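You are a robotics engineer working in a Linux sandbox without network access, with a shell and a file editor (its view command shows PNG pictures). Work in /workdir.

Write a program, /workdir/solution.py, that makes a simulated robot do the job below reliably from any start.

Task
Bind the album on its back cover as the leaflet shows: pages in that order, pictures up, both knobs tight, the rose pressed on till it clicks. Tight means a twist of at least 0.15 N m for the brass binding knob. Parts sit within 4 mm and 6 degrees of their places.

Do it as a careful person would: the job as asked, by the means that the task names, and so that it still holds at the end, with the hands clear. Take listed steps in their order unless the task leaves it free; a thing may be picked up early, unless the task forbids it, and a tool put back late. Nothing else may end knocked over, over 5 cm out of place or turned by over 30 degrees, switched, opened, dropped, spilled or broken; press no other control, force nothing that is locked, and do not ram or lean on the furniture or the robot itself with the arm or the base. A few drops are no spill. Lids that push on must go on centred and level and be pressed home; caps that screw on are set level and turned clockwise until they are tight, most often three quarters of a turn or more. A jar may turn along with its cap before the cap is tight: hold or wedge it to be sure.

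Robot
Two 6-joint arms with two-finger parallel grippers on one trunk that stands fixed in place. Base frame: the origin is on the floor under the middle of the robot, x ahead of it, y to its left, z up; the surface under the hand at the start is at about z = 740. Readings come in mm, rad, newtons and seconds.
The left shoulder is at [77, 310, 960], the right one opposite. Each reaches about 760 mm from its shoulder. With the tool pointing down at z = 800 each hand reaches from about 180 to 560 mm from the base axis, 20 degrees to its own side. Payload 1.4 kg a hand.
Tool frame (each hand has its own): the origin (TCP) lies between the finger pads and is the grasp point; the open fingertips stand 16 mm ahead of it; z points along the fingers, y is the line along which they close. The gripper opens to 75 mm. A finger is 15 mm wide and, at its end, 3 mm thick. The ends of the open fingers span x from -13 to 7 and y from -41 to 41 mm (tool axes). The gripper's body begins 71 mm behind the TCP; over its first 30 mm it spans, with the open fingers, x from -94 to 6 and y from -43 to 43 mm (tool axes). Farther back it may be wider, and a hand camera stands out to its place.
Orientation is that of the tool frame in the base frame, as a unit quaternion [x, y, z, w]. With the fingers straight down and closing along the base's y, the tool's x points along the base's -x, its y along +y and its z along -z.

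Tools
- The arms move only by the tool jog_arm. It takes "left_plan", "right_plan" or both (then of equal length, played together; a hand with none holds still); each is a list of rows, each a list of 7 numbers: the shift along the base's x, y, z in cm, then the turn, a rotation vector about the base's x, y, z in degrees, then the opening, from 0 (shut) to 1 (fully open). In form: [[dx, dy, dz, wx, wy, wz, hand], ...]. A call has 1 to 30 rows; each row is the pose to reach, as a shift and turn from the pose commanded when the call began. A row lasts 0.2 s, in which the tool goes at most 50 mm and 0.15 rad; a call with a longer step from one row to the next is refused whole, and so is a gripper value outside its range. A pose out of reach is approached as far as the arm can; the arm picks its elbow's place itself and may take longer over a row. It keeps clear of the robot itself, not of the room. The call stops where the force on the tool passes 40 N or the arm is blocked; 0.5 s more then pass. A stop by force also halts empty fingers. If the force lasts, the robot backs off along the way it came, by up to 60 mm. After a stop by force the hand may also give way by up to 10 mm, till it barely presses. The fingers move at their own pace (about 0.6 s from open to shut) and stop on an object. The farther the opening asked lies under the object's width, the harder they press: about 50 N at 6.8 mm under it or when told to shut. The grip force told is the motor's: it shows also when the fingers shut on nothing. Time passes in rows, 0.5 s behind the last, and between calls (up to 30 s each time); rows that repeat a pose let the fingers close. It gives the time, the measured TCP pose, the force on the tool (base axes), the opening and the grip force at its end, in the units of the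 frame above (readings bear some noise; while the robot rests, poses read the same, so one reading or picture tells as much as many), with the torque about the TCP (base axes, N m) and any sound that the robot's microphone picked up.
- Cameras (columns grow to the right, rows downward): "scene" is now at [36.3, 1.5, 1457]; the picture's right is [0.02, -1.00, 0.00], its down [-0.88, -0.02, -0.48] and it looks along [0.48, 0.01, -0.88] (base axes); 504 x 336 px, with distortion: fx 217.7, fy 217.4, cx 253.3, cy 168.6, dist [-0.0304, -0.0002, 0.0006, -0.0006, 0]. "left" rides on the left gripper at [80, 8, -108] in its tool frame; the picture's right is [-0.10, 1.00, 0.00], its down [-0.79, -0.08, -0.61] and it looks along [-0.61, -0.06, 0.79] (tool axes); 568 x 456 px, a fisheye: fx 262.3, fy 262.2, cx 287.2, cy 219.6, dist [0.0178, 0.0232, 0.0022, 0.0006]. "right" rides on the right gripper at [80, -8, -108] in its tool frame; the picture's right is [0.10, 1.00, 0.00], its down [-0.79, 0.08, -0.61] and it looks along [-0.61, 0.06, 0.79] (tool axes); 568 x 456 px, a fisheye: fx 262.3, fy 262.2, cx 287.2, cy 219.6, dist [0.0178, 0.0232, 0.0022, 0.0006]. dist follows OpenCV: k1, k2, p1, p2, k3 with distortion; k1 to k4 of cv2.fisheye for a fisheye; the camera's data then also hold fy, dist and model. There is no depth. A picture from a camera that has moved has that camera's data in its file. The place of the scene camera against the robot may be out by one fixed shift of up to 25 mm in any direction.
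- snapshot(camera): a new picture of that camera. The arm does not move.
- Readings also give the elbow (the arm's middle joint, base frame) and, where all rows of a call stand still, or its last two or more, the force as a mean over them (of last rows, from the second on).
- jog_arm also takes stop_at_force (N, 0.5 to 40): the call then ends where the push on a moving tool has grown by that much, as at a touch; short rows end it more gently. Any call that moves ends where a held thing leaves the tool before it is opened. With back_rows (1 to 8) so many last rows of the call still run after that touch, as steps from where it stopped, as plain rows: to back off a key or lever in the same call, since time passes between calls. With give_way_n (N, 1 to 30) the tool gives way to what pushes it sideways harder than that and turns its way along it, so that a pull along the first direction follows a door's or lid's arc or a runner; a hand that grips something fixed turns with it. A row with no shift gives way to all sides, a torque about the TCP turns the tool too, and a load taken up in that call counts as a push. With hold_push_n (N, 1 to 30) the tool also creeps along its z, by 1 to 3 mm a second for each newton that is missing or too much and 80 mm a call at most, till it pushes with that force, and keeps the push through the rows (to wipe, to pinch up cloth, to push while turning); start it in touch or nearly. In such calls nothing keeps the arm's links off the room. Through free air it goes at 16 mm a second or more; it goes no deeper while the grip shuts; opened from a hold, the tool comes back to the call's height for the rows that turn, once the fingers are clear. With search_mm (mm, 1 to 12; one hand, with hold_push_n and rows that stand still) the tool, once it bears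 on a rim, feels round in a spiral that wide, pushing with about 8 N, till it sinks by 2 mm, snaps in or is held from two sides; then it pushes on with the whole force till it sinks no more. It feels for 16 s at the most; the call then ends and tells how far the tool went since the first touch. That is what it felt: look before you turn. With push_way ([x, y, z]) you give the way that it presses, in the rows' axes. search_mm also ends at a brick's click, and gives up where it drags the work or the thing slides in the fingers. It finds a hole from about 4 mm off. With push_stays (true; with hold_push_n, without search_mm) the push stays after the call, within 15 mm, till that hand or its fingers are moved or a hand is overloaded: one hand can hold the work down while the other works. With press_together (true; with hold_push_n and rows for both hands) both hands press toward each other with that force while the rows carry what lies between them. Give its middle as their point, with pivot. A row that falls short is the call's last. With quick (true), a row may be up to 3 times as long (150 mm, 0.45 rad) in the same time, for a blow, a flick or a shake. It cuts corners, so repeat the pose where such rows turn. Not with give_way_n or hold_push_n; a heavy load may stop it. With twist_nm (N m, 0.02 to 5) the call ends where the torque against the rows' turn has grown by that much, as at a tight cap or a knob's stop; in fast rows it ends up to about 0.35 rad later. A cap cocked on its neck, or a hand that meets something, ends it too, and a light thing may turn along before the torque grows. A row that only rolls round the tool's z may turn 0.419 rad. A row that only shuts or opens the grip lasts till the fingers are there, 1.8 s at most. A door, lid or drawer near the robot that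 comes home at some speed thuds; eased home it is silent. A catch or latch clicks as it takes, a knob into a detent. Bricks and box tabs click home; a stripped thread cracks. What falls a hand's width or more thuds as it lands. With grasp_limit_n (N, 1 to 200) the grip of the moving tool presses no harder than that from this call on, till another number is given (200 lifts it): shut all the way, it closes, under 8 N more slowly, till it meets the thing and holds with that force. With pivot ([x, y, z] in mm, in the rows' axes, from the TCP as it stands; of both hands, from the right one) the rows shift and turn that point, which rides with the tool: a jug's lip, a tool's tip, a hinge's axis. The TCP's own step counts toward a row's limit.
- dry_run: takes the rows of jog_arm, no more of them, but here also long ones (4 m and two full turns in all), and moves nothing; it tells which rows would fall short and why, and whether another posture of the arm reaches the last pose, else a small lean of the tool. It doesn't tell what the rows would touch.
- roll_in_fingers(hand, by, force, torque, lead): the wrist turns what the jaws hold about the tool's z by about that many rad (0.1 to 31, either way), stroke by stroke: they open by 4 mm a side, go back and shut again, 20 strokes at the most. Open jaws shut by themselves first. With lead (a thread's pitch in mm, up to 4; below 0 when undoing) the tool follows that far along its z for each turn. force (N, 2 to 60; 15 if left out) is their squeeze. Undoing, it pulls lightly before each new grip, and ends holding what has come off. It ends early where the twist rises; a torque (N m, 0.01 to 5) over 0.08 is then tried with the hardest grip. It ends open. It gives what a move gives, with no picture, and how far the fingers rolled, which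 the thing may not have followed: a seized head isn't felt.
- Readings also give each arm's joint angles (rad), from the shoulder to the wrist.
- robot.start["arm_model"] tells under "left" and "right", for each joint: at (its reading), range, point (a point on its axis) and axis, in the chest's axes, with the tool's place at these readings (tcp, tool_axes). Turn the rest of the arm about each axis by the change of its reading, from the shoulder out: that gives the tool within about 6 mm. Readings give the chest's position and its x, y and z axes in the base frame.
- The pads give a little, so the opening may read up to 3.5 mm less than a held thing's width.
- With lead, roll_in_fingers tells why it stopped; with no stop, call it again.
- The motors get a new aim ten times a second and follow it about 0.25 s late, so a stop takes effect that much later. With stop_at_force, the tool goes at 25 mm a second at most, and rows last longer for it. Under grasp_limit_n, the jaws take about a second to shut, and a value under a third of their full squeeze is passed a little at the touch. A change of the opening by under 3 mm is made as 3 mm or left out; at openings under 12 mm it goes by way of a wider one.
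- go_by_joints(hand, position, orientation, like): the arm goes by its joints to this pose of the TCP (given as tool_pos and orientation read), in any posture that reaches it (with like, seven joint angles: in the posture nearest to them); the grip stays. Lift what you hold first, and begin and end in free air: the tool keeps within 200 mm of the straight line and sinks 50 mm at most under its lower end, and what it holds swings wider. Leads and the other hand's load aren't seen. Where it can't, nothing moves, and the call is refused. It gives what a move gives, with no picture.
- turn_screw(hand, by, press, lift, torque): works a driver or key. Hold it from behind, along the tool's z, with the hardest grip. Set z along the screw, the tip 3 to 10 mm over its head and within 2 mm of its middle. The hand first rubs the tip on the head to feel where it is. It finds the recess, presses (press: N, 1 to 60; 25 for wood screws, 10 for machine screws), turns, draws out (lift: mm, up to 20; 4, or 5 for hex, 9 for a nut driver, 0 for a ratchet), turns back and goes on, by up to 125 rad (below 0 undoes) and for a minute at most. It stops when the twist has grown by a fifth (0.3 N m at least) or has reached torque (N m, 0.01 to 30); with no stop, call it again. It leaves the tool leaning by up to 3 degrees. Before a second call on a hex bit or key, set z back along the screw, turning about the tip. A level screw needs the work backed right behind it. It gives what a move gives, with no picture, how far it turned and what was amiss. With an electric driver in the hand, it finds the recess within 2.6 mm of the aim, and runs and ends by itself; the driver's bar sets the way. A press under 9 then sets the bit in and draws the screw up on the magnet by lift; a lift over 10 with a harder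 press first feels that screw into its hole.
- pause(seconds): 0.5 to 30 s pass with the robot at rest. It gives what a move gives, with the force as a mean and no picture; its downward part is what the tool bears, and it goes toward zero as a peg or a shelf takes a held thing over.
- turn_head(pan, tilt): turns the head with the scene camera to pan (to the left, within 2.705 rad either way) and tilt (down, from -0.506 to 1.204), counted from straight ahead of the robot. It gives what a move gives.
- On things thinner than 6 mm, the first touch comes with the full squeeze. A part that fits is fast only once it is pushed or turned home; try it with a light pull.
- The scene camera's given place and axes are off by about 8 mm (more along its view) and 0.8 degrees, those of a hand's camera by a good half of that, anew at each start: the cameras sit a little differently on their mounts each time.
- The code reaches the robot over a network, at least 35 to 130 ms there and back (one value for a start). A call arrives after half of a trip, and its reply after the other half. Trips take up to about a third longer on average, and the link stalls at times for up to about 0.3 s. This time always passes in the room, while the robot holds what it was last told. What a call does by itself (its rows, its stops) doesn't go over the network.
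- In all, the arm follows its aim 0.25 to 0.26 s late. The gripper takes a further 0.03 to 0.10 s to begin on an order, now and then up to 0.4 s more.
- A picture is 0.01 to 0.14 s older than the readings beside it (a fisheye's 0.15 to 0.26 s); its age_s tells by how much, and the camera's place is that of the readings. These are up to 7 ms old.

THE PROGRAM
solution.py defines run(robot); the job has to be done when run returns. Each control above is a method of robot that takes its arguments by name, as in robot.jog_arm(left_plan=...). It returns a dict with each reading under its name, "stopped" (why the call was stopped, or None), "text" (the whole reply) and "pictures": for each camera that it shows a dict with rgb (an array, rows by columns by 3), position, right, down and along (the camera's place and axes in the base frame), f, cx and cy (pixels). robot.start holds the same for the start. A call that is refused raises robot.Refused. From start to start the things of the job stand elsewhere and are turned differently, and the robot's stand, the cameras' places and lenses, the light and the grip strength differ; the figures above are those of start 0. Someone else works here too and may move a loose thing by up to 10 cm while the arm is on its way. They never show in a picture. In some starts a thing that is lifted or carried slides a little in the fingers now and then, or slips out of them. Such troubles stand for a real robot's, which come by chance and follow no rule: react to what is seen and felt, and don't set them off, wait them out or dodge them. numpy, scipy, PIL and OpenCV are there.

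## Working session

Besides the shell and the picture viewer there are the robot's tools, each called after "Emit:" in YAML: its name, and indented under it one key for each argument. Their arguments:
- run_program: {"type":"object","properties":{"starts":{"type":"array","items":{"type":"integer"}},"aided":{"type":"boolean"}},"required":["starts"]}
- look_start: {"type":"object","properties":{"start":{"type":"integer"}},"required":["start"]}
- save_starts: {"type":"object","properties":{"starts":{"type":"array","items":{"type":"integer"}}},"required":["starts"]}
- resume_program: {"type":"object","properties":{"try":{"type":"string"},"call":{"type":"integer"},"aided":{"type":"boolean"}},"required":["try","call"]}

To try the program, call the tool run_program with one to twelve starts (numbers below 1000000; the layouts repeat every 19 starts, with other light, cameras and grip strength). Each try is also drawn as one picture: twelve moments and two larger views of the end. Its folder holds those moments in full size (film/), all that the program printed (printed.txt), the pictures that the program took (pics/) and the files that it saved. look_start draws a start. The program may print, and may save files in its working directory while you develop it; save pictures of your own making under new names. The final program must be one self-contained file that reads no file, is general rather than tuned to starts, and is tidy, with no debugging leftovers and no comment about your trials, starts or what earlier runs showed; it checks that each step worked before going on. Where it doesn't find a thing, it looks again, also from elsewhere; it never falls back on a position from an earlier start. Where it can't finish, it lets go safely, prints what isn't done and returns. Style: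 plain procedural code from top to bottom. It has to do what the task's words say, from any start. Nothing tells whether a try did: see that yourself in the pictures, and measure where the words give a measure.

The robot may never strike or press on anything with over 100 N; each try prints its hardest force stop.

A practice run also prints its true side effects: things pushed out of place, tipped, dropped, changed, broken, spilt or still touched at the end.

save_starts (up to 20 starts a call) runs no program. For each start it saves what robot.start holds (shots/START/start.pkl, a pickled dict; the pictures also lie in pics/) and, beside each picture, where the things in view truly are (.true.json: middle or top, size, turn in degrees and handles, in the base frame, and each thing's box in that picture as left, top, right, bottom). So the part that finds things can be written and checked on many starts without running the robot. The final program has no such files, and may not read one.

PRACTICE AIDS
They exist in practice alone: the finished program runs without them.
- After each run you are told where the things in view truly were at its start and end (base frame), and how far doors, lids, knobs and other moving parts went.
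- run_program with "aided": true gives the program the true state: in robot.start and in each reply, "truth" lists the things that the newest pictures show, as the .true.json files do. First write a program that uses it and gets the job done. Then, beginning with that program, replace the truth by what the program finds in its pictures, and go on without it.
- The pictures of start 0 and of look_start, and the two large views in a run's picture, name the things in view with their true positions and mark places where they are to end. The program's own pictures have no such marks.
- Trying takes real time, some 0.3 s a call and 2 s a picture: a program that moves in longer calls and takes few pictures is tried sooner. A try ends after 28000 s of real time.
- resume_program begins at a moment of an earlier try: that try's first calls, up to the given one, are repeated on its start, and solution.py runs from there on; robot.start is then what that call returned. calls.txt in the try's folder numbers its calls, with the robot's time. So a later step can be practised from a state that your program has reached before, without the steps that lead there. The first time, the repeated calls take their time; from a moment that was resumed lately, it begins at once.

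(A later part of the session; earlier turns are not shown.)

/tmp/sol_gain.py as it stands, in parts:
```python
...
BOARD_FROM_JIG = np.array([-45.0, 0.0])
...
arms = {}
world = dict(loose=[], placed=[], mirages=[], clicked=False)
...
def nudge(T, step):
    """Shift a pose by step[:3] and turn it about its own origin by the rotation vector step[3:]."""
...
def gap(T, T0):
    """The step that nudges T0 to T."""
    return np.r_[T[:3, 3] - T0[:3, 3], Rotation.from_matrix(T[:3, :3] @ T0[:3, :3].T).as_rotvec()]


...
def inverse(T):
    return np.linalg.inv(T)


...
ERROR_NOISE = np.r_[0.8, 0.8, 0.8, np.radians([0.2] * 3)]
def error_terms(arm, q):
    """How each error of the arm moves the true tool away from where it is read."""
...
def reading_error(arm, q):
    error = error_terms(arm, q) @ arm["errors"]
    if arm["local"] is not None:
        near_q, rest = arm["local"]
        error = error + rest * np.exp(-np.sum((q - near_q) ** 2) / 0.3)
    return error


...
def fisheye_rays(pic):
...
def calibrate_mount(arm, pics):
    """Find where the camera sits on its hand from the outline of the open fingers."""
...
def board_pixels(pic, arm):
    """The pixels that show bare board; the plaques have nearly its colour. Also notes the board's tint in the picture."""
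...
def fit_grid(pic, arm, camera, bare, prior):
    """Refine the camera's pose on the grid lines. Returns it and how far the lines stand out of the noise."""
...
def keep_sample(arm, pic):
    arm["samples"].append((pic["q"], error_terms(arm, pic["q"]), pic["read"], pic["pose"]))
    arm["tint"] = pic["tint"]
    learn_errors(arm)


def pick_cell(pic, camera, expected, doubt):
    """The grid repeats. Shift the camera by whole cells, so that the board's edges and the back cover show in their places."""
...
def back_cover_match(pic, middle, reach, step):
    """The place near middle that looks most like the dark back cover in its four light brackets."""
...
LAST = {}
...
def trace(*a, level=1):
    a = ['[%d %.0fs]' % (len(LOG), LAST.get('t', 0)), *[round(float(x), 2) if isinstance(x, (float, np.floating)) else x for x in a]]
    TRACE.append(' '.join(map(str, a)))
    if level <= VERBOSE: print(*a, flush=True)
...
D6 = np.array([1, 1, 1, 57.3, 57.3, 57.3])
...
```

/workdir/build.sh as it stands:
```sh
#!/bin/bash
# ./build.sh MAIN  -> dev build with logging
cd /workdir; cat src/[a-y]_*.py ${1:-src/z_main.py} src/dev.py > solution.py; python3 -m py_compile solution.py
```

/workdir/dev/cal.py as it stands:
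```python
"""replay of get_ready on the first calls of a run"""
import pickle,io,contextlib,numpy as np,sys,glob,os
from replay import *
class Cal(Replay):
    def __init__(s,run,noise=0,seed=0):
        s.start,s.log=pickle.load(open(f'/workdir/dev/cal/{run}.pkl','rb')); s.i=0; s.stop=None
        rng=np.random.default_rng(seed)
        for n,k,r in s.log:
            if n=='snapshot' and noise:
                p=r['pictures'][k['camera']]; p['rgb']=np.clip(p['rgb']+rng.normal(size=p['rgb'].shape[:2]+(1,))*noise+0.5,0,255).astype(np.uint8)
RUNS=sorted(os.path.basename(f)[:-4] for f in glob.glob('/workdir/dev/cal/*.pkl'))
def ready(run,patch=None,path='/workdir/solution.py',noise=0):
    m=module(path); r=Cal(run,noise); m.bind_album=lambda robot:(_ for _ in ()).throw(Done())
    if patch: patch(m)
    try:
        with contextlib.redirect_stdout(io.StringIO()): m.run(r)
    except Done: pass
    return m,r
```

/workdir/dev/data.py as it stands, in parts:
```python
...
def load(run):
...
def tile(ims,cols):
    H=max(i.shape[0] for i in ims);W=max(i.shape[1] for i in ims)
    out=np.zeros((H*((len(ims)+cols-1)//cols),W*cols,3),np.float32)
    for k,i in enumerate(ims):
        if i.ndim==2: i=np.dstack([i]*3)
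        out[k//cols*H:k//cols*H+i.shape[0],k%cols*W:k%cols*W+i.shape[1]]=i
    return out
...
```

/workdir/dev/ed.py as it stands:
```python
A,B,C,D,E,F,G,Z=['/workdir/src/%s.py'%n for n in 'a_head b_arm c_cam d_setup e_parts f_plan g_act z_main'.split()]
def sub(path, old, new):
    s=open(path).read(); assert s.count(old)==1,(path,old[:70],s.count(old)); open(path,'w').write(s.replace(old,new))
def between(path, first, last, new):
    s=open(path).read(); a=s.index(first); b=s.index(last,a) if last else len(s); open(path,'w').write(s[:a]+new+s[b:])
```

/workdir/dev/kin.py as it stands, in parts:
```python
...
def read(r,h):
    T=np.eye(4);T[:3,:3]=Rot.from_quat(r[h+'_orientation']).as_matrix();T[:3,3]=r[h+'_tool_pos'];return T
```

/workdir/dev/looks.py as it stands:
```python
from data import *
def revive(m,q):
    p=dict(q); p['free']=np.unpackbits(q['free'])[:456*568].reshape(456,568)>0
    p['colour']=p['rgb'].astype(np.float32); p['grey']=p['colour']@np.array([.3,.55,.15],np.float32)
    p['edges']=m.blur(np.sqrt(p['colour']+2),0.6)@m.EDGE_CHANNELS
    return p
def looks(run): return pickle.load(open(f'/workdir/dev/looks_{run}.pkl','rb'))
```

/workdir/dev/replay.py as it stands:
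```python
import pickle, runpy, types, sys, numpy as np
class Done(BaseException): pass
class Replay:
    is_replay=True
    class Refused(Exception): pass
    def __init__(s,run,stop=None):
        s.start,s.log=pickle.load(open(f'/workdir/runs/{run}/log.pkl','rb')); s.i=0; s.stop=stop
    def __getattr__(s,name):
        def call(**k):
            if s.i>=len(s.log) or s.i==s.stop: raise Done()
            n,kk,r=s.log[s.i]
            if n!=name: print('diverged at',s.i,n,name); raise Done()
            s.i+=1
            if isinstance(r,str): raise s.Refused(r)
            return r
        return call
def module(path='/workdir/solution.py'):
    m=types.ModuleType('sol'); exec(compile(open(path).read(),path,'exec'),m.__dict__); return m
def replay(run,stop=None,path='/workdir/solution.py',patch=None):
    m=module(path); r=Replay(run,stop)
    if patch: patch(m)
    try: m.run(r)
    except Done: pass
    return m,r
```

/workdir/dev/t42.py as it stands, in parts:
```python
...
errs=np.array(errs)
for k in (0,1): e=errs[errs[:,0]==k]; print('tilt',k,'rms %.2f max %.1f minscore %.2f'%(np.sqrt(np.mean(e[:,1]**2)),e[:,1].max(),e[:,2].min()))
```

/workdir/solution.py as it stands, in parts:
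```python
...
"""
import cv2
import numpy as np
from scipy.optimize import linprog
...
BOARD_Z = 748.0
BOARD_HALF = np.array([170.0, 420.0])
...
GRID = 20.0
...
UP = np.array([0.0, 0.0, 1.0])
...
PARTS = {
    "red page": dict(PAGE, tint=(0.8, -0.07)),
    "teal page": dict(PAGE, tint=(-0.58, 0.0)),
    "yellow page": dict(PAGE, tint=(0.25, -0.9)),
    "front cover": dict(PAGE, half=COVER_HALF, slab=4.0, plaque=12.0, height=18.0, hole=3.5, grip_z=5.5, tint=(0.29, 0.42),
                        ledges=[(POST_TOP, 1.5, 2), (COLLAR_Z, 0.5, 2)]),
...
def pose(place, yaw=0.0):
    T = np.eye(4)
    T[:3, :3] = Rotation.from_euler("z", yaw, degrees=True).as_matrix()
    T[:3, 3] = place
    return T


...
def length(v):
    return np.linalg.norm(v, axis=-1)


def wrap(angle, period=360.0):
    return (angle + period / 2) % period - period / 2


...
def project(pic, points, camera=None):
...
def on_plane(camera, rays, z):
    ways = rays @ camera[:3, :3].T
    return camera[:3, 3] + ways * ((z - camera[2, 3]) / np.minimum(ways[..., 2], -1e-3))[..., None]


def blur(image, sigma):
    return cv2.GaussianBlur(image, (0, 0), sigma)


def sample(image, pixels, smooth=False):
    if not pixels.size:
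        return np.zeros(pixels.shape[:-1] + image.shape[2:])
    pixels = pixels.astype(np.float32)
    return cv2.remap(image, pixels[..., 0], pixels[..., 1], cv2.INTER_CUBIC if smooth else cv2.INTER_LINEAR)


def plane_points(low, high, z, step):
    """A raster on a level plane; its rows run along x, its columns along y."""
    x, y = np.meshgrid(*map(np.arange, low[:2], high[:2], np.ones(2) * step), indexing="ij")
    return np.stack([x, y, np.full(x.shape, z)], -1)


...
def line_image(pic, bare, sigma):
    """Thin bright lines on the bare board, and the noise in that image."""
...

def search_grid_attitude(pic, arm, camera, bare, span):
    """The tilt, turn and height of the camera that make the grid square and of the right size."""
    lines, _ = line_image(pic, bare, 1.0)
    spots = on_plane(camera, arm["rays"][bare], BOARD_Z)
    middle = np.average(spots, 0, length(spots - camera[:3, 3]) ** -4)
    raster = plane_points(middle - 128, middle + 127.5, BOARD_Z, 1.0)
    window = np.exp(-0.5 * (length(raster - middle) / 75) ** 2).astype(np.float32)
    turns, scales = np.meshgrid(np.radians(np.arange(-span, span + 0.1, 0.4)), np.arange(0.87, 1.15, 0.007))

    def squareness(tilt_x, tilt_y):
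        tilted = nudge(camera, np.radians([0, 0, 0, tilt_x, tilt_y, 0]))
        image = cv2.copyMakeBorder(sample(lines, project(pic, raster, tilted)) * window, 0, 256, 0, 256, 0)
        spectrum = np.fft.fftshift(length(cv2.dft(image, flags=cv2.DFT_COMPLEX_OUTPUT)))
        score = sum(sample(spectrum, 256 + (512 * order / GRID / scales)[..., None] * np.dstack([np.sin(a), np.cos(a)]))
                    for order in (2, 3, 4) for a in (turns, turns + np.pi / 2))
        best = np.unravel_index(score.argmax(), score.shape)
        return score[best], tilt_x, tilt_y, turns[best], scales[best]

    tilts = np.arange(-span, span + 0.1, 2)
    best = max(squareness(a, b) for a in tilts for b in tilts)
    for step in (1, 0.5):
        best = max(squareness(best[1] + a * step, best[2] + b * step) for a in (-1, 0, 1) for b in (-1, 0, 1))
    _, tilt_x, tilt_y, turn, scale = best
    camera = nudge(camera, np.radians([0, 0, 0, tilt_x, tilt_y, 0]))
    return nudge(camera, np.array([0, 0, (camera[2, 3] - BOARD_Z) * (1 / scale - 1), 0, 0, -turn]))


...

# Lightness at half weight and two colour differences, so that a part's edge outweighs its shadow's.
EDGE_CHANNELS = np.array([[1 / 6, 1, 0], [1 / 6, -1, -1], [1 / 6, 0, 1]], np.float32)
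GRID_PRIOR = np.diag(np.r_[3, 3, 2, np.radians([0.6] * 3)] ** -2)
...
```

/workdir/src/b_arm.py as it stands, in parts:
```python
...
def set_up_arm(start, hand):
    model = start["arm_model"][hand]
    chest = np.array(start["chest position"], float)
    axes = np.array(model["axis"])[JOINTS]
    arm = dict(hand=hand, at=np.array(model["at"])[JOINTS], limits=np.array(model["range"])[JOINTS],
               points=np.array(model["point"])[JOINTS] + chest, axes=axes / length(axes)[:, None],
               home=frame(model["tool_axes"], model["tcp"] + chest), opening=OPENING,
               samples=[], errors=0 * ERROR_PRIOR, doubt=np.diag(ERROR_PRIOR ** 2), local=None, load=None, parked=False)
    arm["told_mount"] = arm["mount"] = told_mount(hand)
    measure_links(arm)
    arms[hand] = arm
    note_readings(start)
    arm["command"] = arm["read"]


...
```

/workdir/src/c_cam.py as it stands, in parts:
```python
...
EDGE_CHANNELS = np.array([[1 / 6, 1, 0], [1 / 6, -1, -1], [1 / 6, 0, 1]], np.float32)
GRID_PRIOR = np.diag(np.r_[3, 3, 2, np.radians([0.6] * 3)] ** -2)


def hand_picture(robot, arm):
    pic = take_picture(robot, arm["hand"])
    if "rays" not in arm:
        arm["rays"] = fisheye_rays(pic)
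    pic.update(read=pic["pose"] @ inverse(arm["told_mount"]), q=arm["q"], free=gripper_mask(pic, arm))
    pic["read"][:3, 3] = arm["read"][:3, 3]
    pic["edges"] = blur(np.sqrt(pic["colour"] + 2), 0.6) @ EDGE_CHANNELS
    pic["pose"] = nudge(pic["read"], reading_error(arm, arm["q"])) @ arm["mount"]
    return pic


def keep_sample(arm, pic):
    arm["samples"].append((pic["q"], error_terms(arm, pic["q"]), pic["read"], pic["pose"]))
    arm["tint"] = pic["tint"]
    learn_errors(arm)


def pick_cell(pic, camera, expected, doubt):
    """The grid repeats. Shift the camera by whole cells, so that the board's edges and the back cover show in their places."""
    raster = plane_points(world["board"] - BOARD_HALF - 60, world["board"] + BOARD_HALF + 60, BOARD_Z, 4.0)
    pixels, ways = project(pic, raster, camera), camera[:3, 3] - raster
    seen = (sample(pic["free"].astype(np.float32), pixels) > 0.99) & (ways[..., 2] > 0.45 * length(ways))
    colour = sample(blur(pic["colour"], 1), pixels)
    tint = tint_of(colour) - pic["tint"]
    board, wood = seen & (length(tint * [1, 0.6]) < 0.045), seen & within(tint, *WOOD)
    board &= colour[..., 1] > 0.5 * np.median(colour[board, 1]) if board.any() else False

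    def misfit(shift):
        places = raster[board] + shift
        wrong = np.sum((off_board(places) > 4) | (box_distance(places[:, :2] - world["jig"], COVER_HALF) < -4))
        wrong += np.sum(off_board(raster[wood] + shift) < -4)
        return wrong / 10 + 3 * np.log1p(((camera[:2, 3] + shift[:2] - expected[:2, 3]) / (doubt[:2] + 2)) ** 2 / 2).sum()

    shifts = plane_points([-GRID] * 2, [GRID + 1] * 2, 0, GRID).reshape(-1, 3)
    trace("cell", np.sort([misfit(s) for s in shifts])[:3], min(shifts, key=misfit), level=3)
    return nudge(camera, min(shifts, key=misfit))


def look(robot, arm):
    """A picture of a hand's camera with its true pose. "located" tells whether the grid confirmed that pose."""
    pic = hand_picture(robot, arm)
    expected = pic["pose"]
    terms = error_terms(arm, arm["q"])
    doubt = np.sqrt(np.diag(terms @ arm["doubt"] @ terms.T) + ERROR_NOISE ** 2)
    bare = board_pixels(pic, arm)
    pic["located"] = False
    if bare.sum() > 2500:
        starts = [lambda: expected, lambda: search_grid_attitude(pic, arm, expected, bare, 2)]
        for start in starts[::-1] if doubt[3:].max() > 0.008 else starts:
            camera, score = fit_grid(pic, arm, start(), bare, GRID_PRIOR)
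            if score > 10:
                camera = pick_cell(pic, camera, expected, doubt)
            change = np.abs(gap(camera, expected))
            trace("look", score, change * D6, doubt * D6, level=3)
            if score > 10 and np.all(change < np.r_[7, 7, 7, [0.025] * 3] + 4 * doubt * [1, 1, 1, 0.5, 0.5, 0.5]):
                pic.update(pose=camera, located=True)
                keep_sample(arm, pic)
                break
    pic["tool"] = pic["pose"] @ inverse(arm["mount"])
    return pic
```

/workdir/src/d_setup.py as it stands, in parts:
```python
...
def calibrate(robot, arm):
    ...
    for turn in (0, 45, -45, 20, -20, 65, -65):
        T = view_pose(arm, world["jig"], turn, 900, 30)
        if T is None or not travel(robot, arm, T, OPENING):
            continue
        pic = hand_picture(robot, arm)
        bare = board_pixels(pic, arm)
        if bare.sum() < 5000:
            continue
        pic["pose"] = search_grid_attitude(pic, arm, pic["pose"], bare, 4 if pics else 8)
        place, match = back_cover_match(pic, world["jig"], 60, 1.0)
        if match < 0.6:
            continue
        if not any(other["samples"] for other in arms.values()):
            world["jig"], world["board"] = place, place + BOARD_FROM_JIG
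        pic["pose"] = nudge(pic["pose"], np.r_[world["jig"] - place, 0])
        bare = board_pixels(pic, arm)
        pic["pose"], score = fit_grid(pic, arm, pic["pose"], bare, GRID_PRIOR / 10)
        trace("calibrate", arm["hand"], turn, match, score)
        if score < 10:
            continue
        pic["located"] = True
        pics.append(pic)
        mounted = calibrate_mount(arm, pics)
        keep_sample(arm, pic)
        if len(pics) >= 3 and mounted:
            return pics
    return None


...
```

View /tmp/s.png

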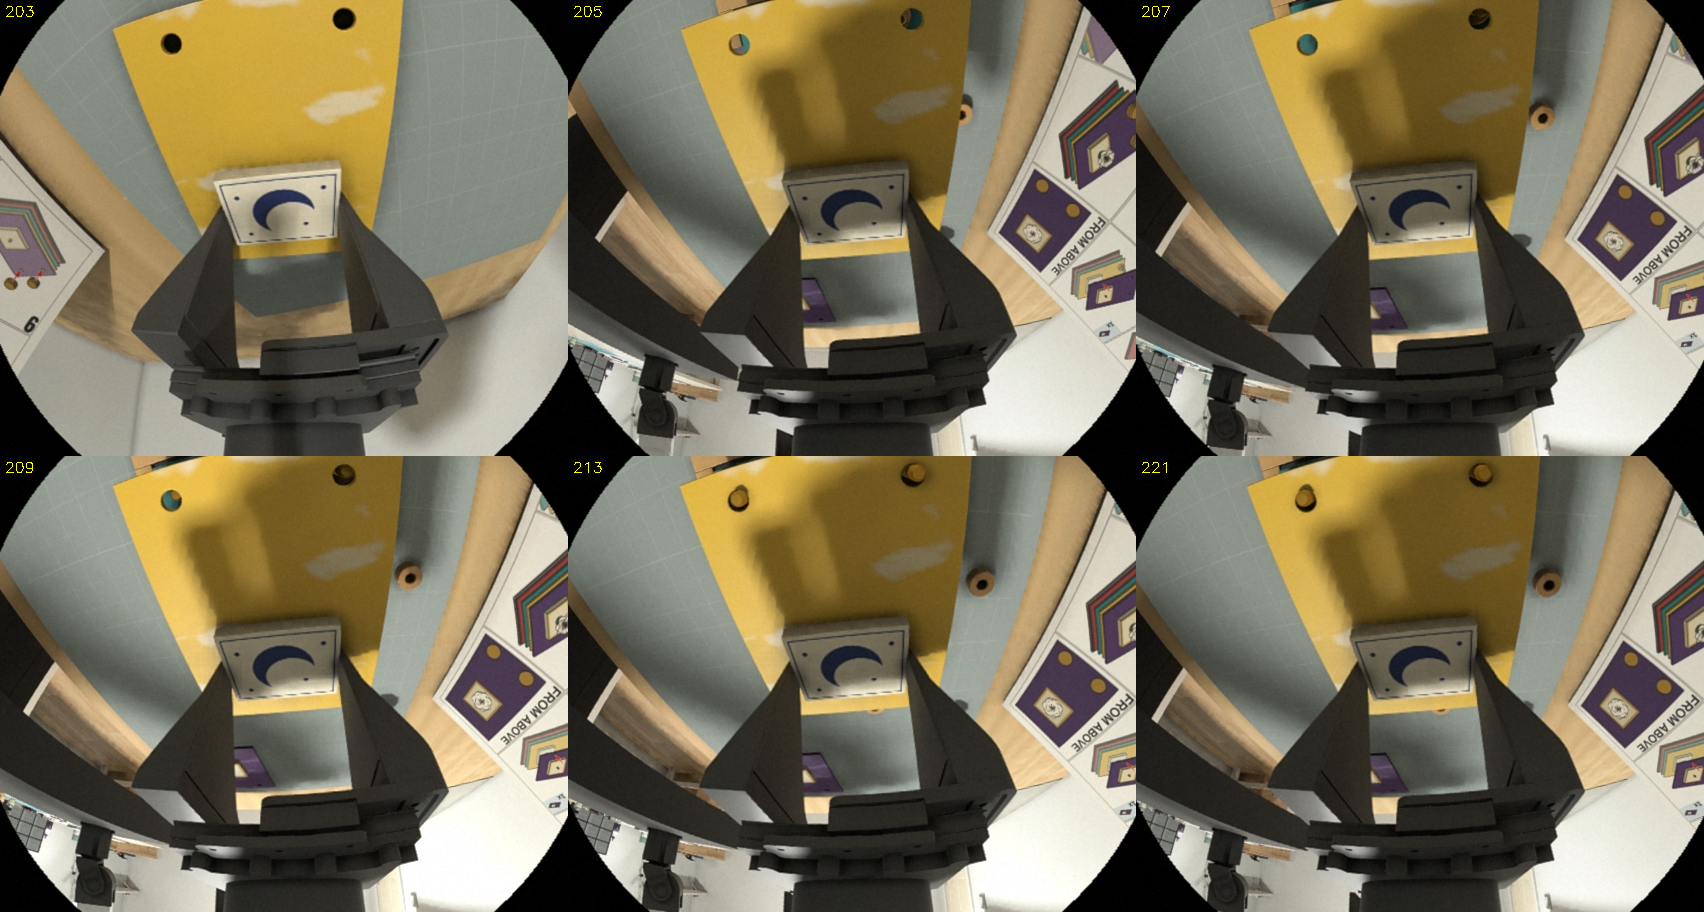

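```bash
cd /workdir/dev; cat > t63.py <<'EOF'
import sys,cv2
from looks import *
from replay import module
m=module('/tmp/sol_gain.py'); np.set_printoptions(precision=1,suppress=True)
rng=np.random.default_rng(0)
run=sys.argv[1]; w,L=looks(run); m.world.update(w); calls=list(map(int,sys.argv[2:]))
for q in L:
    if q['call'] not in calls: continue
    p=revive(m,q)
    tint=np.median([x['tint'] for x in L if x['camera']==q['camera']],0)
    arm=dict(rays=m.fisheye_rays(p),tint=tint,load=q['load'],mount=m.inverse(q['tool'])@q['pose']); m.world.update(placed=q['placed'],loose=q['loose'])
    bare=m.board_pixels(p,arm); out=[]
    for k in range(14):
        c,s=m.fit_grid(p,arm,m.nudge(q['pose'],rng.normal(size=6)*[3,3,5,.02,.02,.005]*(k>0)),bare,m.GRID_PRIOR)
        d=m.gap(c,p['read']@arm['mount']); 
        if s>10 and all(abs(s-o[0])>1.5 for o in out): out.append((s,m.LAST['gain'],d*m.D6))
    print(q['call'],bare.sum(),'rec',m.gap(q['pose'],p['read']@arm['mount'])*m.D6,q['q'].round(2))
    for s,g,d in sorted(out,key=lambda o:-o[0])[:4]: print('      %.0f %.4f'%(s,g),d)
EOF
python3 t63.py 032_start47 203 205 207 209 211 213 221;python3 t63.py 032_start62 329 331 333 337 343 357
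```

```text
203 51020 rec [ 0.6  5.3 -5.3  2.1 -1.  -1. ] [-0.1  0.8  1.5  0.8  1.7  1.3]
      48 0.0183 [ 0.6  5.3 -5.3  2.1 -1.  -1. ]
      34 0.0129 [-0.6  4.2 -7.5  2.8 -1.  -1.4]
      31 0.0118 [ 1.1  7.4 -1.   1.2 -1.8 -0.3]
      24 0.0094 [-1.1  4.7  0.2  1.8 -2.7 -1.1]
205 30129 rec [ 3.8  3.5  4.8  1.4 -2.4 -0.7] [ 0.6  0.9  1.   1.1  1.4 -0.9]
      26 0.0187 [ 3.1  4.3  3.2  1.1 -2.3 -0.6]
      20 0.0144 [ 4.   3.2  7.3  1.7 -2.7 -0.6]
      16 0.0116 [ 2.7  3.5 -1.   0.9 -1.7 -1. ]
      14 0.0101 [21.7  3.  -2.1  0.8 -1.8 -1.1]
207 34848 rec [ 3.6  2.6  8.1  1.5 -2.8 -0.8] [ 0.6  0.9  1.1  1.   1.4 -0.9]
      31 0.0190 [ 2.9  3.3  4.7  1.  -2.4 -0.9]
      23 0.0142 [ 0.8  3.9 10.1  1.1 -3.8 -0.7]
      19 0.0114 [ 7.3 -0.4 -3.6  1.8  0.1 -1.4]
209 34095 rec [-0.8  3.1 10.4  1.2 -4.3 -0.7] [ 0.6  0.9  1.1  1.   1.4 -0.9]
      23 0.0136 [-2.2  4.5 12.8  0.9 -5.  -0.5]
      21 0.0122 [ -2.6 -12.5  12.5   0.   -5.1  -0.2]
211 35654 rec [-1.3  4.3 12.9  1.  -4.8 -0.6] [ 0.6  0.9  1.1  1.   1.4 -0.9]
      32 0.0188 [22.2  2.2  3.5  1.1 -2.3 -0.9]
      22 0.0129 [-0.5  3.4  9.   1.1 -3.9 -0.7]
      17 0.0102 [-2.3  6.  14.9  0.5 -5.5 -0.5]
213 35682 rec [-1.3  4.3 12.9  1.  -4.8 -0.6] [ 0.6  0.9  1.1  1.   1.4 -0.9]
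      32 0.0183 [ 2.1  2.1  3.5  1.1 -2.3 -0.9]
      22 0.0132 [-0.8  3.1  9.   1.  -4.  -0.8]
      18 0.0105 [-1.7  6.2 14.9  0.6 -5.3 -0.3]
      15 0.0093 [-21.8   6.6  15.8   0.7  -5.2  -0.1]
221 35349 rec [-0.1  4.5 14.2  1.3 -5.1 -0.8] [ 0.6  0.9  1.1  1.   1.4 -0.9]
      34 0.0203 [23.3  4.4  3.2  1.1 -2.3 -0.7]
      22 0.0135 [ 0.2  5.8  9.   0.9 -4.1 -0.4]
      19 0.0120 [-0.2  6.5 11.7  0.9 -4.7 -0.3]
      17 0.0108 [ 0.7  5.1 16.8  1.2 -5.5 -0.8]
329 33066 rec [-10.4   4.5  -4.   -2.    1.9   1.1] [ 0.6  0.7  1.6  0.8  1.5 -1. ]
      32 0.0186 [-10.4   4.5  -4.   -2.    1.9   1.1]
      16 0.0098 [-15.    7.4   3.4  -2.7  -0.4   1.3]
      14 0.0082 [-12.    8.6   1.2  -2.7   0.8   1.7]
331 33999 rec [-8.3  4.6 -1.  -1.5  1.7  1.2] [ 0.6  0.7  1.6  0.8  1.5 -1. ]
      33 0.0179 [-10.2   5.5  -4.2  -2.1   1.8   1.2]
      24 0.0129 [-13.4   7.3   1.5  -2.5   0.    1.4]
      22 0.0123 [-8.6  4.4  1.  -1.3  1.3  1.3]
      17 0.0088 [  9.5   5.4 -12.8  -2.7   3.4   1. ]
333 32805 rec [-11.4   6.    1.5  -2.1   0.6   1.3] [ 0.6  0.7  1.6  0.8  1.5 -1. ]
      31 0.0181 [-10.3   5.1  -3.9  -2.1   1.8   1.1]
      22 0.0129 [-11.9   6.1   4.   -2.1   0.    1.2]
      10 0.0059 [-11.4   2.3  -7.2  -1.3  -1.8   1.8]
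337 33105 rec [-10.9   6.9  -0.1  -2.    0.8   1.4] [ 0.6  0.7  1.6  0.8  1.5 -1. ]
      33 0.0179 [-10.    6.5  -4.3  -2.1   1.8   1.3]
      23 0.0128 [-11.6   6.8   2.5  -1.9   0.2   1.4]
      20 0.0105 [ -8.4   3.3 -11.8  -1.4   3.7   1. ]
343 32264 rec [-11.7   7.1   4.8  -1.9  -0.3   1.4] [ 0.6  0.7  1.6  0.8  1.5 -1. ]
      24 0.0140 [ 8.9  6.7 -7.4 -2.5  2.1  1.1]
      22 0.0138 [-8.1  6.1 -0.3 -1.5  1.5  1.4]
      20 0.0127 [-10.7   4.2   2.   -1.6   0.4   0.7]
      18 0.0113 [-12.1   9.1   6.9  -2.4  -0.7   1.5]
357 30546 rec [-12.4   9.4   6.5  -2.5  -0.7   1.6] [ 0.6  0.7  1.6  0.8  1.5 -1. ]
      34 0.0191 [-10.1   5.8  -4.4  -2.2   1.9   1.1]
      21 0.0125 [-10.5   5.    2.2  -1.6   0.6   1.2]
      19 0.0110 [-11.5   9.1  10.1  -2.4  -1.    1.6]
      17 0.0100 [-10.8  11.8   9.8  -2.7  -0.7   2.2]
```

```bash
cd /workdir/dev; cp ../solution.py /tmp/sol_032.py; cat > /tmp/e1.py <<'EOF'
from ed import *
between(C,'def search_grid_attitude','# Lightness at half weight','''def fit_grid(pic, arm, camera, bare, prior, stages=((1.4, 4), (0.9, 5))):
    """Refine the camera's pose on the grid lines. Returns how far they stand out of the noise, their contrast, and the pose.

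    A fit that matches only a part of the grid shows in a lower contrast than the camera's usual one.
    """
    corner = world["board"] - BOARD_HALF
    rays = arm["rays"][bare]
    light = blur(pic["grey"], 3)[bare]
    spots = on_plane(camera, rays, BOARD_Z)
    votes = line_image(pic, bare, 1.0)[0][bare] * length(spots - camera[:3, 3]) ** -2
    for axis in (0, 1):
        phase = np.bincount(((spots[:, axis] - corner[axis]) * 4 // 1).astype(int) % 80, votes, 80)
        phase = np.convolve(np.tile(phase, 3), np.hanning(13), "same")[80:160]
        camera = nudge(camera, -np.eye(3)[axis] * wrap((phase.argmax() + 0.5) / 4, GRID))
    first = camera
    for sigma, rounds in stages:
        lines, noise = line_image(pic, bare, sigma)
        lines, noise = lines[bare], noise * 3.5 * sigma
        narrow, wide = np.hypot(sigma, 0.9), np.hypot(2.5 * sigma, 0.9)
        for _ in range(rounds):
            spots = on_plane(camera, rays, BOARD_Z)
            sight = spots - camera[:3, 3]
            model, jacobian = 0, 0
            for axis in (0, 1):
                normal = np.eye(3)[axis] - np.outer(sight[:, axis] / sight[:, 2], UP)
                zoom = pic["f"] / length(sight) / length(normal)
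                off = wrap(spots[:, axis] - corner[axis], GRID) * zoom
                a, b = (np.exp(-0.5 * (off / s) ** 2) / s for s in (narrow, wide))
                model = model + light * zoom * (a - b)
                slope = light * zoom ** 2 * off * (b / wide ** 2 - a / narrow ** 2)
                jacobian = jacobian + slope[:, None] * np.hstack([normal, np.cross(sight, normal)])
            contrast = model @ lines / (model @ model)
            if contrast <= 0:
                return 0.0, 0.0, camera
            jacobian = jacobian * contrast / noise
            camera = nudge(camera, np.linalg.solve(jacobian.T @ jacobian + prior, jacobian.T @ (lines - contrast * model)
                                                   / noise - prior @ gap(camera, first)))
    return contrast * length(model) / noise, contrast, camera


def search_grid(pic, arm, camera, bare, span):
    """The best fit from those tilts, turns and heights of the camera that make the grid square and of the right size."""
    lines, _ = line_image(pic, bare, 1.0)
    spots = on_plane(camera, arm["rays"][bare], BOARD_Z)
    middle = np.average(spots, 0, length(spots - camera[:3, 3]) ** -4)
    raster = plane_points(middle - 128, middle + 127.5, BOARD_Z, 1.0)
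    window = np.exp(-0.5 * (length(raster - middle) / 75) ** 2).astype(np.float32)
    turns, scales = np.meshgrid(np.radians(np.arange(-span, span + 0.1, 0.4)), np.arange(0.87, 1.15, 0.007))
    tried = {}

    def try_tilt(tilt):
        tilted = nudge(camera, np.radians([0, 0, 0, *tilt, 0]))
        image = cv2.copyMakeBorder(sample(lines, project(pic, raster, tilted)) * window, 0, 256, 0, 256, 0)
        spectrum = np.fft.fftshift(length(cv2.dft(image, flags=cv2.DFT_COMPLEX_OUTPUT)))
        score = sum(sample(spectrum, 256 + (512 * order / GRID / scales)[..., None] * np.dstack([np.sin(a), np.cos(a)]))
                    for order in (2, 3, 4) for a in (turns, turns + np.pi / 2))
        best = np.unravel_index(score.argmax(), score.shape)
        rise = (camera[2, 3] - BOARD_Z) * (1 / scales[best] - 1)
        tried[tilt] = score[best], nudge(tilted, np.array([0, 0, rise, 0, 0, -turns[best]]))

    def likeliest(count):
        return sorted(tried, key=lambda tilt: -tried[tilt][0])[:count]

    for tilt in product(range(-span, span + 1, 2), repeat=2):
        try_tilt(tilt)
    for tilt in {(x + dx, y + dy) for x, y in likeliest(4) for dx, dy in product((-1, 0, 1), repeat=2)} - set(tried):
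        try_tilt(tilt)
    return max((fit_grid(pic, arm, tried[tilt][1], bare, GRID_PRIOR / 10) for tilt in likeliest(8)), key=lambda fit: fit[0])


''')
sub(A,'import cv2\n','from itertools import product\n\nimport cv2\n')
EOF
python3 /tmp/e1.py 2>&1 || (cp /tmp/e1.py e1.py; python3 e1.py); cd ..; ./build.sh; cd dev
cat > t64.py <<'EOF'
# benchmark set: pictures with their bare mask and the best pose found by an ample search
import sys,cv2,time
from looks import *
from replay import module
m=module(); rng=np.random.default_rng(0)
for run in sys.argv[1:]:
    w,L=looks(run); m.world.update(w); rays={}; out=[]
    for i,q in enumerate(L):
        page=q['load'] and 'half' in m.PARTS[q['load']['kind']]
        if i%(3 if page else 10): continue
        p=revive(m,q); rays.setdefault(q['camera'],m.fisheye_rays(p))
        tint=np.median([x['tint'] for x in L if x['camera']==q['camera']],0)
        arm=dict(rays=rays[q['camera']],tint=tint,load=q['load'],mount=m.inverse(q['tool'])@q['pose']); m.world.update(placed=q['placed'],loose=q['loose'])
        bare=m.board_pixels(p,arm)
        if bare.sum()<2500: continue
        F=[m.fit_grid(p,arm,q['pose'],bare,m.GRID_PRIOR),m.search_grid(p,arm,q['pose'],bare,2)]
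        best=max(F,key=lambda f:f[0]); best=m.fit_grid(p,arm,best[2],bare,m.GRID_PRIOR/10,((0.9,6),))
        out.append(dict({k:q[k] for k in ('call','camera','rgb','f','fy','cx','cy','dist','model')},bare=np.packbits(bare),best=best,rec=q['pose'],scores=[f[0] for f in F]))
    pickle.dump((w,out),open(f'bench_{run}.pkl','wb'))
    for h in rays:
        g=np.array([o['best'][1] for o in out if o['camera']==h]); print(run,h,len(g),'gain %.4f'%np.median(g),np.percentile(g/np.median(g),[0,5,25,75,95,100]).round(2),'min score',min(o['best'][0] for o in out if o['camera']==h).round())
    def off(o): d=m.gap(o['best'][2],o['rec']); d[:2]=m.wrap(d[:2],20); return m.length(d[:3])
    print('   recorded off >1.5mm:',[(o['call'],round(off(o),1)) for o in out if off(o)>1.5],'search worse',[o['call'] for o in out if o['scores'][1]<0.93*o['best'][0]],flush=True)
EOF
(python3 t64.py 032_start47 032_start48 030_start30 031_start40 027_start19 > /tmp/o1 & python3 t64.py 032_start62 031_start41 031_start42 030_start26 030_start24 > /tmp/o2; wait) 2>&1 | tail; cat /tmp/o1 /tmp/o2
```

```text
Traceback (most recent call last):
  File "/tmp/e1.py", line 1, in <module>
    from ed import *
ModuleNotFoundError: No module named 'ed'
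Still running in the background as job /tmp/bash_jobs.1000/78f328a2abdc (pid 8869).
```

```bash
cat /tmp/o1 /tmp/o2 | cut -c1-400
```

```text
032_start47 left 31 gain 0.0189 [0.38 0.89 0.96 1.02 1.06 1.1 ] min score 4.0
032_start47 right 11 gain 0.0147 [0.84 0.86 0.96 1.02 1.03 1.04] min score 36.0
   recorded off >1.5mm: [(207, np.float64(3.6)), (213, np.float64(10.2)), (219, np.float64(10.1)), (225, np.float64(11.4)), (231, np.float64(11.3)), (237, np.float64(11.4)), (243, np.float64(13.7)), (249, np.float64(13.4)), (255, np.float64(13.4)), (261, np.float64(13.6)), (267, np.float64(15.5))] search worse []
032_start48 left 19 gain 0.0189 [0.91 0.94 0.97 1.01 1.04 1.04] min score 27.0
032_start48 right 6 gain 0.0198 [0.91 0.93 0.98 1.02 1.06 1.08] min score 23.0
   recorded off >1.5mm: [(12, np.float64(15.3)), (173, np.float64(7.8))] search worse []
030_start30 left 29 gain 0.0204 [0.9  0.93 0.98 1.03 1.08 1.11] min score 14.0
030_start30 right 2 gain 0.0182 [0.99 0.99 0.99 1.01 1.01 1.01] min score 33.0
   recorded off >1.5mm: [] search worse []
031_start40 left 24 gain 0.0187 [0.78 0.83 0.96 1.01 1.03 1.07] min score 33.0
031_start40 right 9 gain 0.0196 [0.8  0.85 0.95 1.01 1.03 1.03] min score 59.0
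   recorded off >1.5mm: [(400, np.float64(2.6)), (452, np.float64(1.6)), (502, np.float64(2.9)), (555, np.float64(4.1)), (629, np.float64(2.4))] search worse []
027_start19 left 27 gain 0.0212 [0.7  0.92 0.97 1.05 1.07 1.08] min score 17.0
027_start19 right 15 gain 0.0194 [0.84 0.9  0.95 1.03 1.04 1.05] min score 30.0
   recorded off >1.5mm: [(222, np.float64(7.2)), (258, np.float64(4.7)), (352, np.float64(1.7))] search worse []
032_start62 left 44 gain 0.0182 [0.86 0.89 0.97 1.04 1.09 1.11] min score 22.0
032_start62 right 10 gain 0.0163 [0.83 0.84 0.88 1.03 1.05 1.06] min score 39.0
   recorded off >1.5mm: [(323, np.float64(10.2)), (335, np.float64(8.5)), (341, np.float64(9.4)), (347, np.float64(7.7)), (353, np.float64(8.6)), (359, np.float64(11.6)), (365, np.float64(12.3)), (371, np.float64(7.2)), (377, np.float64(9.3)), (383, np.float64(11.6)), (389, np.float64(11.0)), (395, np.float64(7.9)), (401, np.float64(10.3)), (424, np.float64(8.9))] search worse []
031_start41 left 20 gain 0.0158 [0.88 0.89 0.98 1.03 1.06 1.09] min score 35.0
031_start41 right 11 gain 0.0201 [0.81 0.84 0.92 1.02 1.06 1.08] min score 20.0
   recorded off >1.5mm: [(410, np.float64(1.5))] search worse []
031_start42 left 22 gain 0.0193 [0.87 0.94 0.97 1.03 1.06 1.08] min score 22.0
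031_start42 right 10 gain 0.0147 [0.87 0.89 0.99 1.03 1.06 1.06] min score 49.0
   recorded off >1.5mm: [] search worse []
030_start26 left 24 gain 0.0195 [0.91 0.94 0.95 1.05 1.07 1.09] min score 25.0
030_start26 right 7 gain 0.0136 [0.99 0.99 0.99 1.03 1.08 1.09] min score 50.0
   recorded off >1.5mm: [(359, np.float64(2.8)), (417, np.float64(1.5))] search worse []
030_start24 left 26 gain 0.0198 [0.82 0.87 0.96 1.06 1.08 1.09] min score 40.0
030_start24 right 8 gain 0.0185 [0.82 0.84 0.91 1.03 1.05 1.06] min score 26.0
   recorded off >1.5mm: [] search worse []
```

```bash
cd /workdir/dev; cat > e1.py <<'EOF'
from ed import *
sub(C,'def fit_grid(pic, arm, camera, bare, prior, stages=((1.4, 4), (0.9, 5))):','def fit_grid(pic, arm, bare, camera):')
sub(C,'''    first = camera
    for sigma, rounds in stages:''','''    expected, prior = pic["pose"].copy(), np.diag((3 * pic["doubt"]) ** -2)
    expected[:2, 3] = camera[:2, 3]
    for sigma, rounds in ((1.4, 4), (0.9, 5)):''')
sub(C,'gap(camera, first)))\n    return contrast','gap(camera, expected)))\n    return contrast')
sub(C,'''def search_grid(pic, arm, camera, bare, span):
    """The best fit from those tilts, turns and heights of the camera that make the grid square and of the right size."""
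    lines, _ = line_image(pic, bare, 1.0)
''','''def search_grid(pic, arm, bare, span):
    """The best fit from those tilts, turns and heights of the camera that make the grid square and of the right size."""
    camera, (lines, _) = pic["pose"], line_image(pic, bare, 1.0)
''')
sub(C,'fit_grid(pic, arm, tried[tilt][1], bare, GRID_PRIOR / 10)','fit_grid(pic, arm, bare, tried[tilt][1])')
sub(C,'GRID_PRIOR = np.diag(np.r_[3, 3, 2, np.radians([0.6] * 3)] ** -2)\n','')
sub(C,'''    pic["pose"] = nudge(pic["read"], reading_error(arm, arm["q"])) @ arm["mount"]
    return pic
''','''    pic["pose"] = nudge(pic["read"], reading_error(arm, arm["q"])) @ arm["mount"]
    terms = error_terms(arm, arm["q"])
    pic["doubt"] = np.sqrt(np.diag(terms @ arm["doubt"] @ terms.T) + ERROR_NOISE ** 2)
    return pic
''')
sub(C,'''def keep_sample(arm, pic):
    arm["samples"].append((pic["q"], error_terms(arm, pic["q"]), pic["read"], pic["pose"]))
''','''def keep_sample(arm, pic, contrast):
    arm["samples"].append((pic["q"], error_terms(arm, pic["q"]), pic["read"], pic["pose"]))
    arm["contrasts"].append(contrast)
''')
sub(B,'samples=[], errors','samples=[], contrasts=[], errors')
sub(C,'def pick_cell(pic, camera, expected, doubt):','def pick_cell(pic, camera):')
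sub(C,'''        return wrong / 10 + 3 * np.log1p(((camera[:2, 3] + shift[:2] - expected[:2, 3]) / (doubt[:2] + 2)) ** 2 / 2).sum()''',
'''        return wrong / 10 + 3 * np.log1p(((gap(camera, pic["pose"])[:3] + shift)[:2] / (pic["doubt"][:2] + 3)) ** 4).sum()''')
between(C,'    expected = pic["pose"]\n    terms','    pic["tool"] = pic["pose"] @ inverse','''    bare = board_pixels(pic, arm)
    pic["located"] = False
    if bare.sum() > 2500:
        usual, fit = np.median(arm["contrasts"]), fit_grid(pic, arm, bare, pic["pose"])
        trace("first fit", fit[0], fit[1] / usual, level=3)
        if fit[1] < 0.92 * usual or pic["doubt"][0] > 2:
            fit = max(fit, search_grid(pic, arm, bare, 2), key=lambda fit: fit[0])
        score, contrast, camera = fit
        if score > 10 and contrast > 0.65 * usual:
            camera = pick_cell(pic, camera)
            trace("look", score, np.abs(gap(camera, pic["pose"])) * D6, pic["doubt"] * D6, contrast / usual, level=3)
            pic.update(pose=camera, located=True)
            keep_sample(arm, pic, contrast)
''')
between(D,'        pic["pose"] = search_grid_attitude','        if len(pics) >= 3','''        pic["pose"] = search_grid(pic, arm, bare, 4 if pics else 8)[2]
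        place, match = back_cover_match(pic, world["jig"], 60, 1.0)
        if match < 0.6:
            continue
        if not any(other["samples"] for other in arms.values()):
            world["jig"], world["board"] = place, place + BOARD_FROM_JIG
        pic["pose"] = nudge(pic["pose"], np.r_[world["jig"] - place, 0])
        bare = board_pixels(pic, arm)
        score, contrast, camera = max(fit_grid(pic, arm, bare, pic["pose"]), search_grid(pic, arm, bare, 2), key=lambda fit: fit[0])
        trace("calibrate", arm["hand"], turn, match, contrast * 1000, gap(camera, pic["pose"]) * D6, score)
        if score < 10:
            continue
        pic.update(pose=camera, located=True)
        pics.append(pic)
        mounted = calibrate_mount(arm, pics)
        keep_sample(arm, pic, contrast)
''')
EOF
python3 e1.py; cd ..; ./build.sh; cd dev
cat > t65.py <<'EOF'
import sys,time,pickle,numpy as np
from replay import module
m=module(); rng=np.random.default_rng(1); np.set_printoptions(precision=1,suppress=True)
for run in sys.argv[1:]:
    w,L=pickle.load(open(f'bench_{run}.pkl','rb')); m.world.update(w); rays={}; R=[]; t=time.time()
    for o in L:
        p=dict(o); p['grey']=p['rgb'].astype(np.float32)@np.array([.3,.55,.15],np.float32); bare=np.unpackbits(o['bare'])[:456*568].reshape(456,568)>0
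        arm=dict(rays=rays.setdefault(o['camera'],m.fisheye_rays(p))); usual=np.median([x['best'][1] for x in L if x['camera']==o['camera']])
        if o['best'][0]<10: continue
        p['pose']=m.nudge(o['best'][2],rng.normal(size=6)*[2.5,2.5,3.5,.007,.007,.004]); p['doubt']=np.r_[[.9]*3,[.0036]*3]
        fit=f0=m.fit_grid(p,arm,bare,p['pose']); s=fit[1]<0.92*usual
        if s: fit=max(fit,m.search_grid(p,arm,bare,2),key=lambda f:f[0])
        def off(f): d=m.gap(f[2],o['best'][2]); d[:2]=m.wrap(d[:2],20); return m.length(d[:3])
        R.append([o['call'],s,off(f0),off(fit),fit[0]/o['best'][0],fit[0]])
    R=np.array(R); print(run,len(R),'searched',int(R[:,1].sum()),'first wrong',(R[:,2]>2).sum(),'err p50/90',np.percentile(R[:,3],[50,90]).round(2).tolist(),'bad',R[R[:,3]>1.5][:,[0,1,3,4,5]].round(2).tolist(),'%.2fs'%((time.time()-t)/len(R)),flush=True)
EOF
(python3 t65.py 032_start47 032_start48 030_start30 031_start40 027_start19 > /tmp/o1 & python3 t65.py 032_start62 031_start41 031_start42 030_start26 030_start24 > /tmp/o2; wait) 2>&1 | tail; cat /tmp/o1 /tmp/o2
```

```text
032_start47 41 searched 13 first wrong 8 err p50/90 [0.01, 0.03] bad [] 1.35s
032_start48 25 searched 6 first wrong 5 err p50/90 [0.02, 0.04] bad [] 0.88s
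030_start30 31 searched 7 first wrong 5 err p50/90 [0.03, 0.11] bad [] 0.76s
031_start40 33 searched 12 first wrong 10 err p50/90 [0.01, 0.05] bad [] 1.50s
027_start19 42 searched 6 first wrong 5 err p50/90 [0.01, 0.1] bad [] 0.77s
032_start62 54 searched 19 first wrong 13 err p50/90 [0.01, 0.06] bad [] 1.19s
031_start41 31 searched 11 first wrong 5 err p50/90 [0.01, 0.04] bad [] 1.10s
031_start42 32 searched 9 first wrong 8 err p50/90 [0.01, 0.05] bad [[457.0, 0.0, 1.83, 0.96, 21.65], [677.0, 0.0, 2.57, 0.93, 25.37]] 1.09s
030_start26 31 searched 4 first wrong 4 err p50/90 [0.01, 0.06] bad [] 0.74s
030_start24 34 searched 8 first wrong 2 err p50/90 [0.01, 0.02] bad [] 0.90s
```

```bash
cd /workdir; for r in runs/032*; do tail -1 $r/trace.txt; done | tr '\n' ' '; cd dev; echo; python3 t65.py 032_start48; OMP_NUM_THREADS=1 OPENBLAS_NUM_THREADS=1 python3 t65.py 032_start48;  cat > t66.py <<'EOF'
import cProfile,sys,pstats
sys.argv=['x','032_start48']
cProfile.run(open('t65.py').read(),'/tmp/prof'); pstats.Stats('/tmp/prof').sort_stats('tottime').print_stats(8)
EOF
python3 t66.py | tail -14
```

```text
[669 1091s] cpu 76.26 [793 1273s] cpu 96.86 [567 1065s] cpu 92.15 [684 1099s] cpu 84.74 [762 1317s] cpu 99.73 [640 1089s] cpu 69.84 [680 1074s] cpu 71.85 [630 1073s] cpu 72.71 [699 1121s] cpu 77.82 [666 1023s] cpu 64.67 [715 1105s] cpu 84.41 [1057 1946s] cpu 176.47 
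032_start48 25 searched 2 first wrong 1 err p50/90 [0.02, 0.05] bad [] 0.21s
032_start48 25 searched 2 first wrong 1 err p50/90 [0.02, 0.05] bad [] 0.21s
   Ordered by: internal time
   List reduced from 2514 to 8 due to restriction <8>

   ncalls  tottime  percall  cumtime  percall filename:lineno(function)
     3662    1.194    0.000    1.194    0.000 {method 'reduce' of 'numpy.ufunc' objects}
       41    1.172    0.029    4.546    0.111 /workdir/solution.py:599(fit_grid)
      541    0.323    0.001    0.323    0.001 {GaussianBlur}
       25    0.265    0.011    0.372    0.015 /workdir/solution.py:439(fisheye_rays)
      412    0.261    0.001    0.261    0.001 /workdir/solution.py:448(on_plane)
      870    0.258    0.000    0.258    0.000 /workdir/solution.py:142(wrap)
```

```bash
cd /workdir/dev; cat > e1.py <<'EOF'
from ed import *
sub(C,'for sigma, rounds in ((1.4, 4), (0.9, 5)):','for sigma in (1.4, 0.9):')
sub(C,'        for _ in range(rounds):\n            spots = on_plane(camera, rays','        for _ in range(10):\n            spots = on_plane(camera, rays')
sub(C,'''            camera = nudge(camera, np.linalg.solve(jacobian.T @ jacobian + prior, jacobian.T @ (lines - contrast * model)
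                                                   / noise - prior @ gap(camera, expected)))
''','''            step = np.linalg.solve(jacobian.T @ jacobian + prior,
                                   jacobian.T @ (lines - contrast * model) / noise - prior @ gap(camera, expected))
            camera = nudge(camera, step)
            if length(step[:3]) < 0.03 * sigma ** 3:
                break
''')
EOF
python3 e1.py; cd ..; ./build.sh; cd dev; export OMP_NUM_THREADS=1 OPENBLAS_NUM_THREADS=1
(python3 t65.py 032_start47 032_start48 030_start30 031_start40 027_start19 > /tmp/o1 & python3 t65.py 032_start62 031_start41 031_start42 030_start26 030_start24 > /tmp/o2; wait) 2>&1 | tail; cat /tmp/o1 /tmp/o2
```

```text
032_start47 41 searched 12 first wrong 7 err p50/90 [0.01, 0.03] bad [] 0.42s
032_start48 25 searched 5 first wrong 4 err p50/90 [0.02, 0.05] bad [] 0.31s
030_start30 31 searched 6 first wrong 5 err p50/90 [0.03, 0.06] bad [] 0.28s
031_start40 33 searched 10 first wrong 8 err p50/90 [0.01, 0.05] bad [] 0.46s
027_start19 42 searched 6 first wrong 5 err p50/90 [0.02, 0.1] bad [] 0.26s
032_start62 54 searched 19 first wrong 12 err p50/90 [0.01, 0.06] bad [] 0.47s
031_start41 31 searched 11 first wrong 5 err p50/90 [0.01, 0.04] bad [] 0.44s
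031_start42 32 searched 8 first wrong 6 err p50/90 [0.01, 0.05] bad [] 0.36s
030_start26 31 searched 3 first wrong 3 err p50/90 [0.01, 0.06] bad [] 0.23s
030_start24 34 searched 8 first wrong 2 err p50/90 [0.01, 0.02] bad [] 0.35s
```

```bash
cd /workdir/dev; cat > t67.py <<'EOF'
from cal import *
import collections
ref={**pickle.load(open('calref0.pkl','rb')),**pickle.load(open('calref1.pkl','rb'))}
noise=float(sys.argv[2])
for run in RUNS[int(sys.argv[1])::2]:
    pics=[]
    def patch(m):
        f=m.keep_sample
        def k(arm,pic,c): pics.append((len(m.LOG),m.nudge(pic['pose'],-np.r_[m.world['jig'],0]))); f(arm,pic,c)
        m.keep_sample=k
    m,r=ready(run,patch,noise=noise)
    off={c:m.length(m.gap(T,ref[run][c])[:3]) for c,T in pics if c in ref[run]}
    sc=[float(l.split()[-1]) for l in m.TRACE if '] calibrate' in l]
    print(run,len(pics),'of',len(ref[run]),'minscore',round(min(sc)),'off',{c:round(float(d),1) for c,d in off.items() if d>1.5},'parts',len(m.world['loose']),flush=True)
EOF
export OMP_NUM_THREADS=1 OPENBLAS_NUM_THREADS=1; (timeout 560 python3 t67.py 0 0 > /tmp/o1 & timeout 560 python3 t67.py 1 0 > /tmp/o2; wait) 2>&1 | tail; cat /tmp/o1 /tmp/o2
```

```text
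027_start19 14 of 14 minscore 24 off {} parts 13
027_start30 10 of 13 minscore 19 off {} parts 0
030_start19 14 of 14 minscore 24 off {} parts 13
030_start26 3 of 14 minscore 23 off {} parts 0
030_start31 1 of 14 minscore 43 off {6: 20.0} parts 0
031_start39 1 of 14 minscore 26 off {} parts 0
031_start41 14 of 14 minscore 20 off {10: 19.8} parts 12
031_start43 14 of 14 minscore 29 off {} parts 13
032_start46 2 of 14 minscore 41 off {} parts 0
032_start48 1 of 14 minscore 22 off {6: 17.6} parts 0
032_start51 1 of 14 minscore 29 off {} parts 0
032_start54 1 of 14 minscore 28 off {} parts 0
032_start56 14 of 14 minscore 35 off {} parts 13
032_start61 8 of 14 minscore 23 off {} parts 0
027_start24 14 of 14 minscore 18 off {} parts 13
027_start34 5 of 14 minscore 40 off {} parts 0
030_start24 1 of 14 minscore 29 off {} parts 0
030_start30 7 of 13 minscore 19 off {} parts 0
030_start37 1 of 14 minscore 36 off {6: 19.9} parts 0
031_start40 14 of 14 minscore 38 off {} parts 12
031_start42 14 of 14 minscore 23 off {25: 19.9} parts 12
031_start45 1 of 14 minscore 34 off {} parts 0
032_start47 8 of 14 minscore 28 off {} parts 0
032_start50 14 of 14 minscore 24 off {} parts 13
032_start52 2 of 14 minscore 33 off {} parts 0
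032_start55 1 of 14 minscore 26 off {6: 19.9} parts 0
032_start59 1 of 14 minscore 25 off {} parts 0
032_start62 2 of 14 minscore 28 off {} parts 0
```

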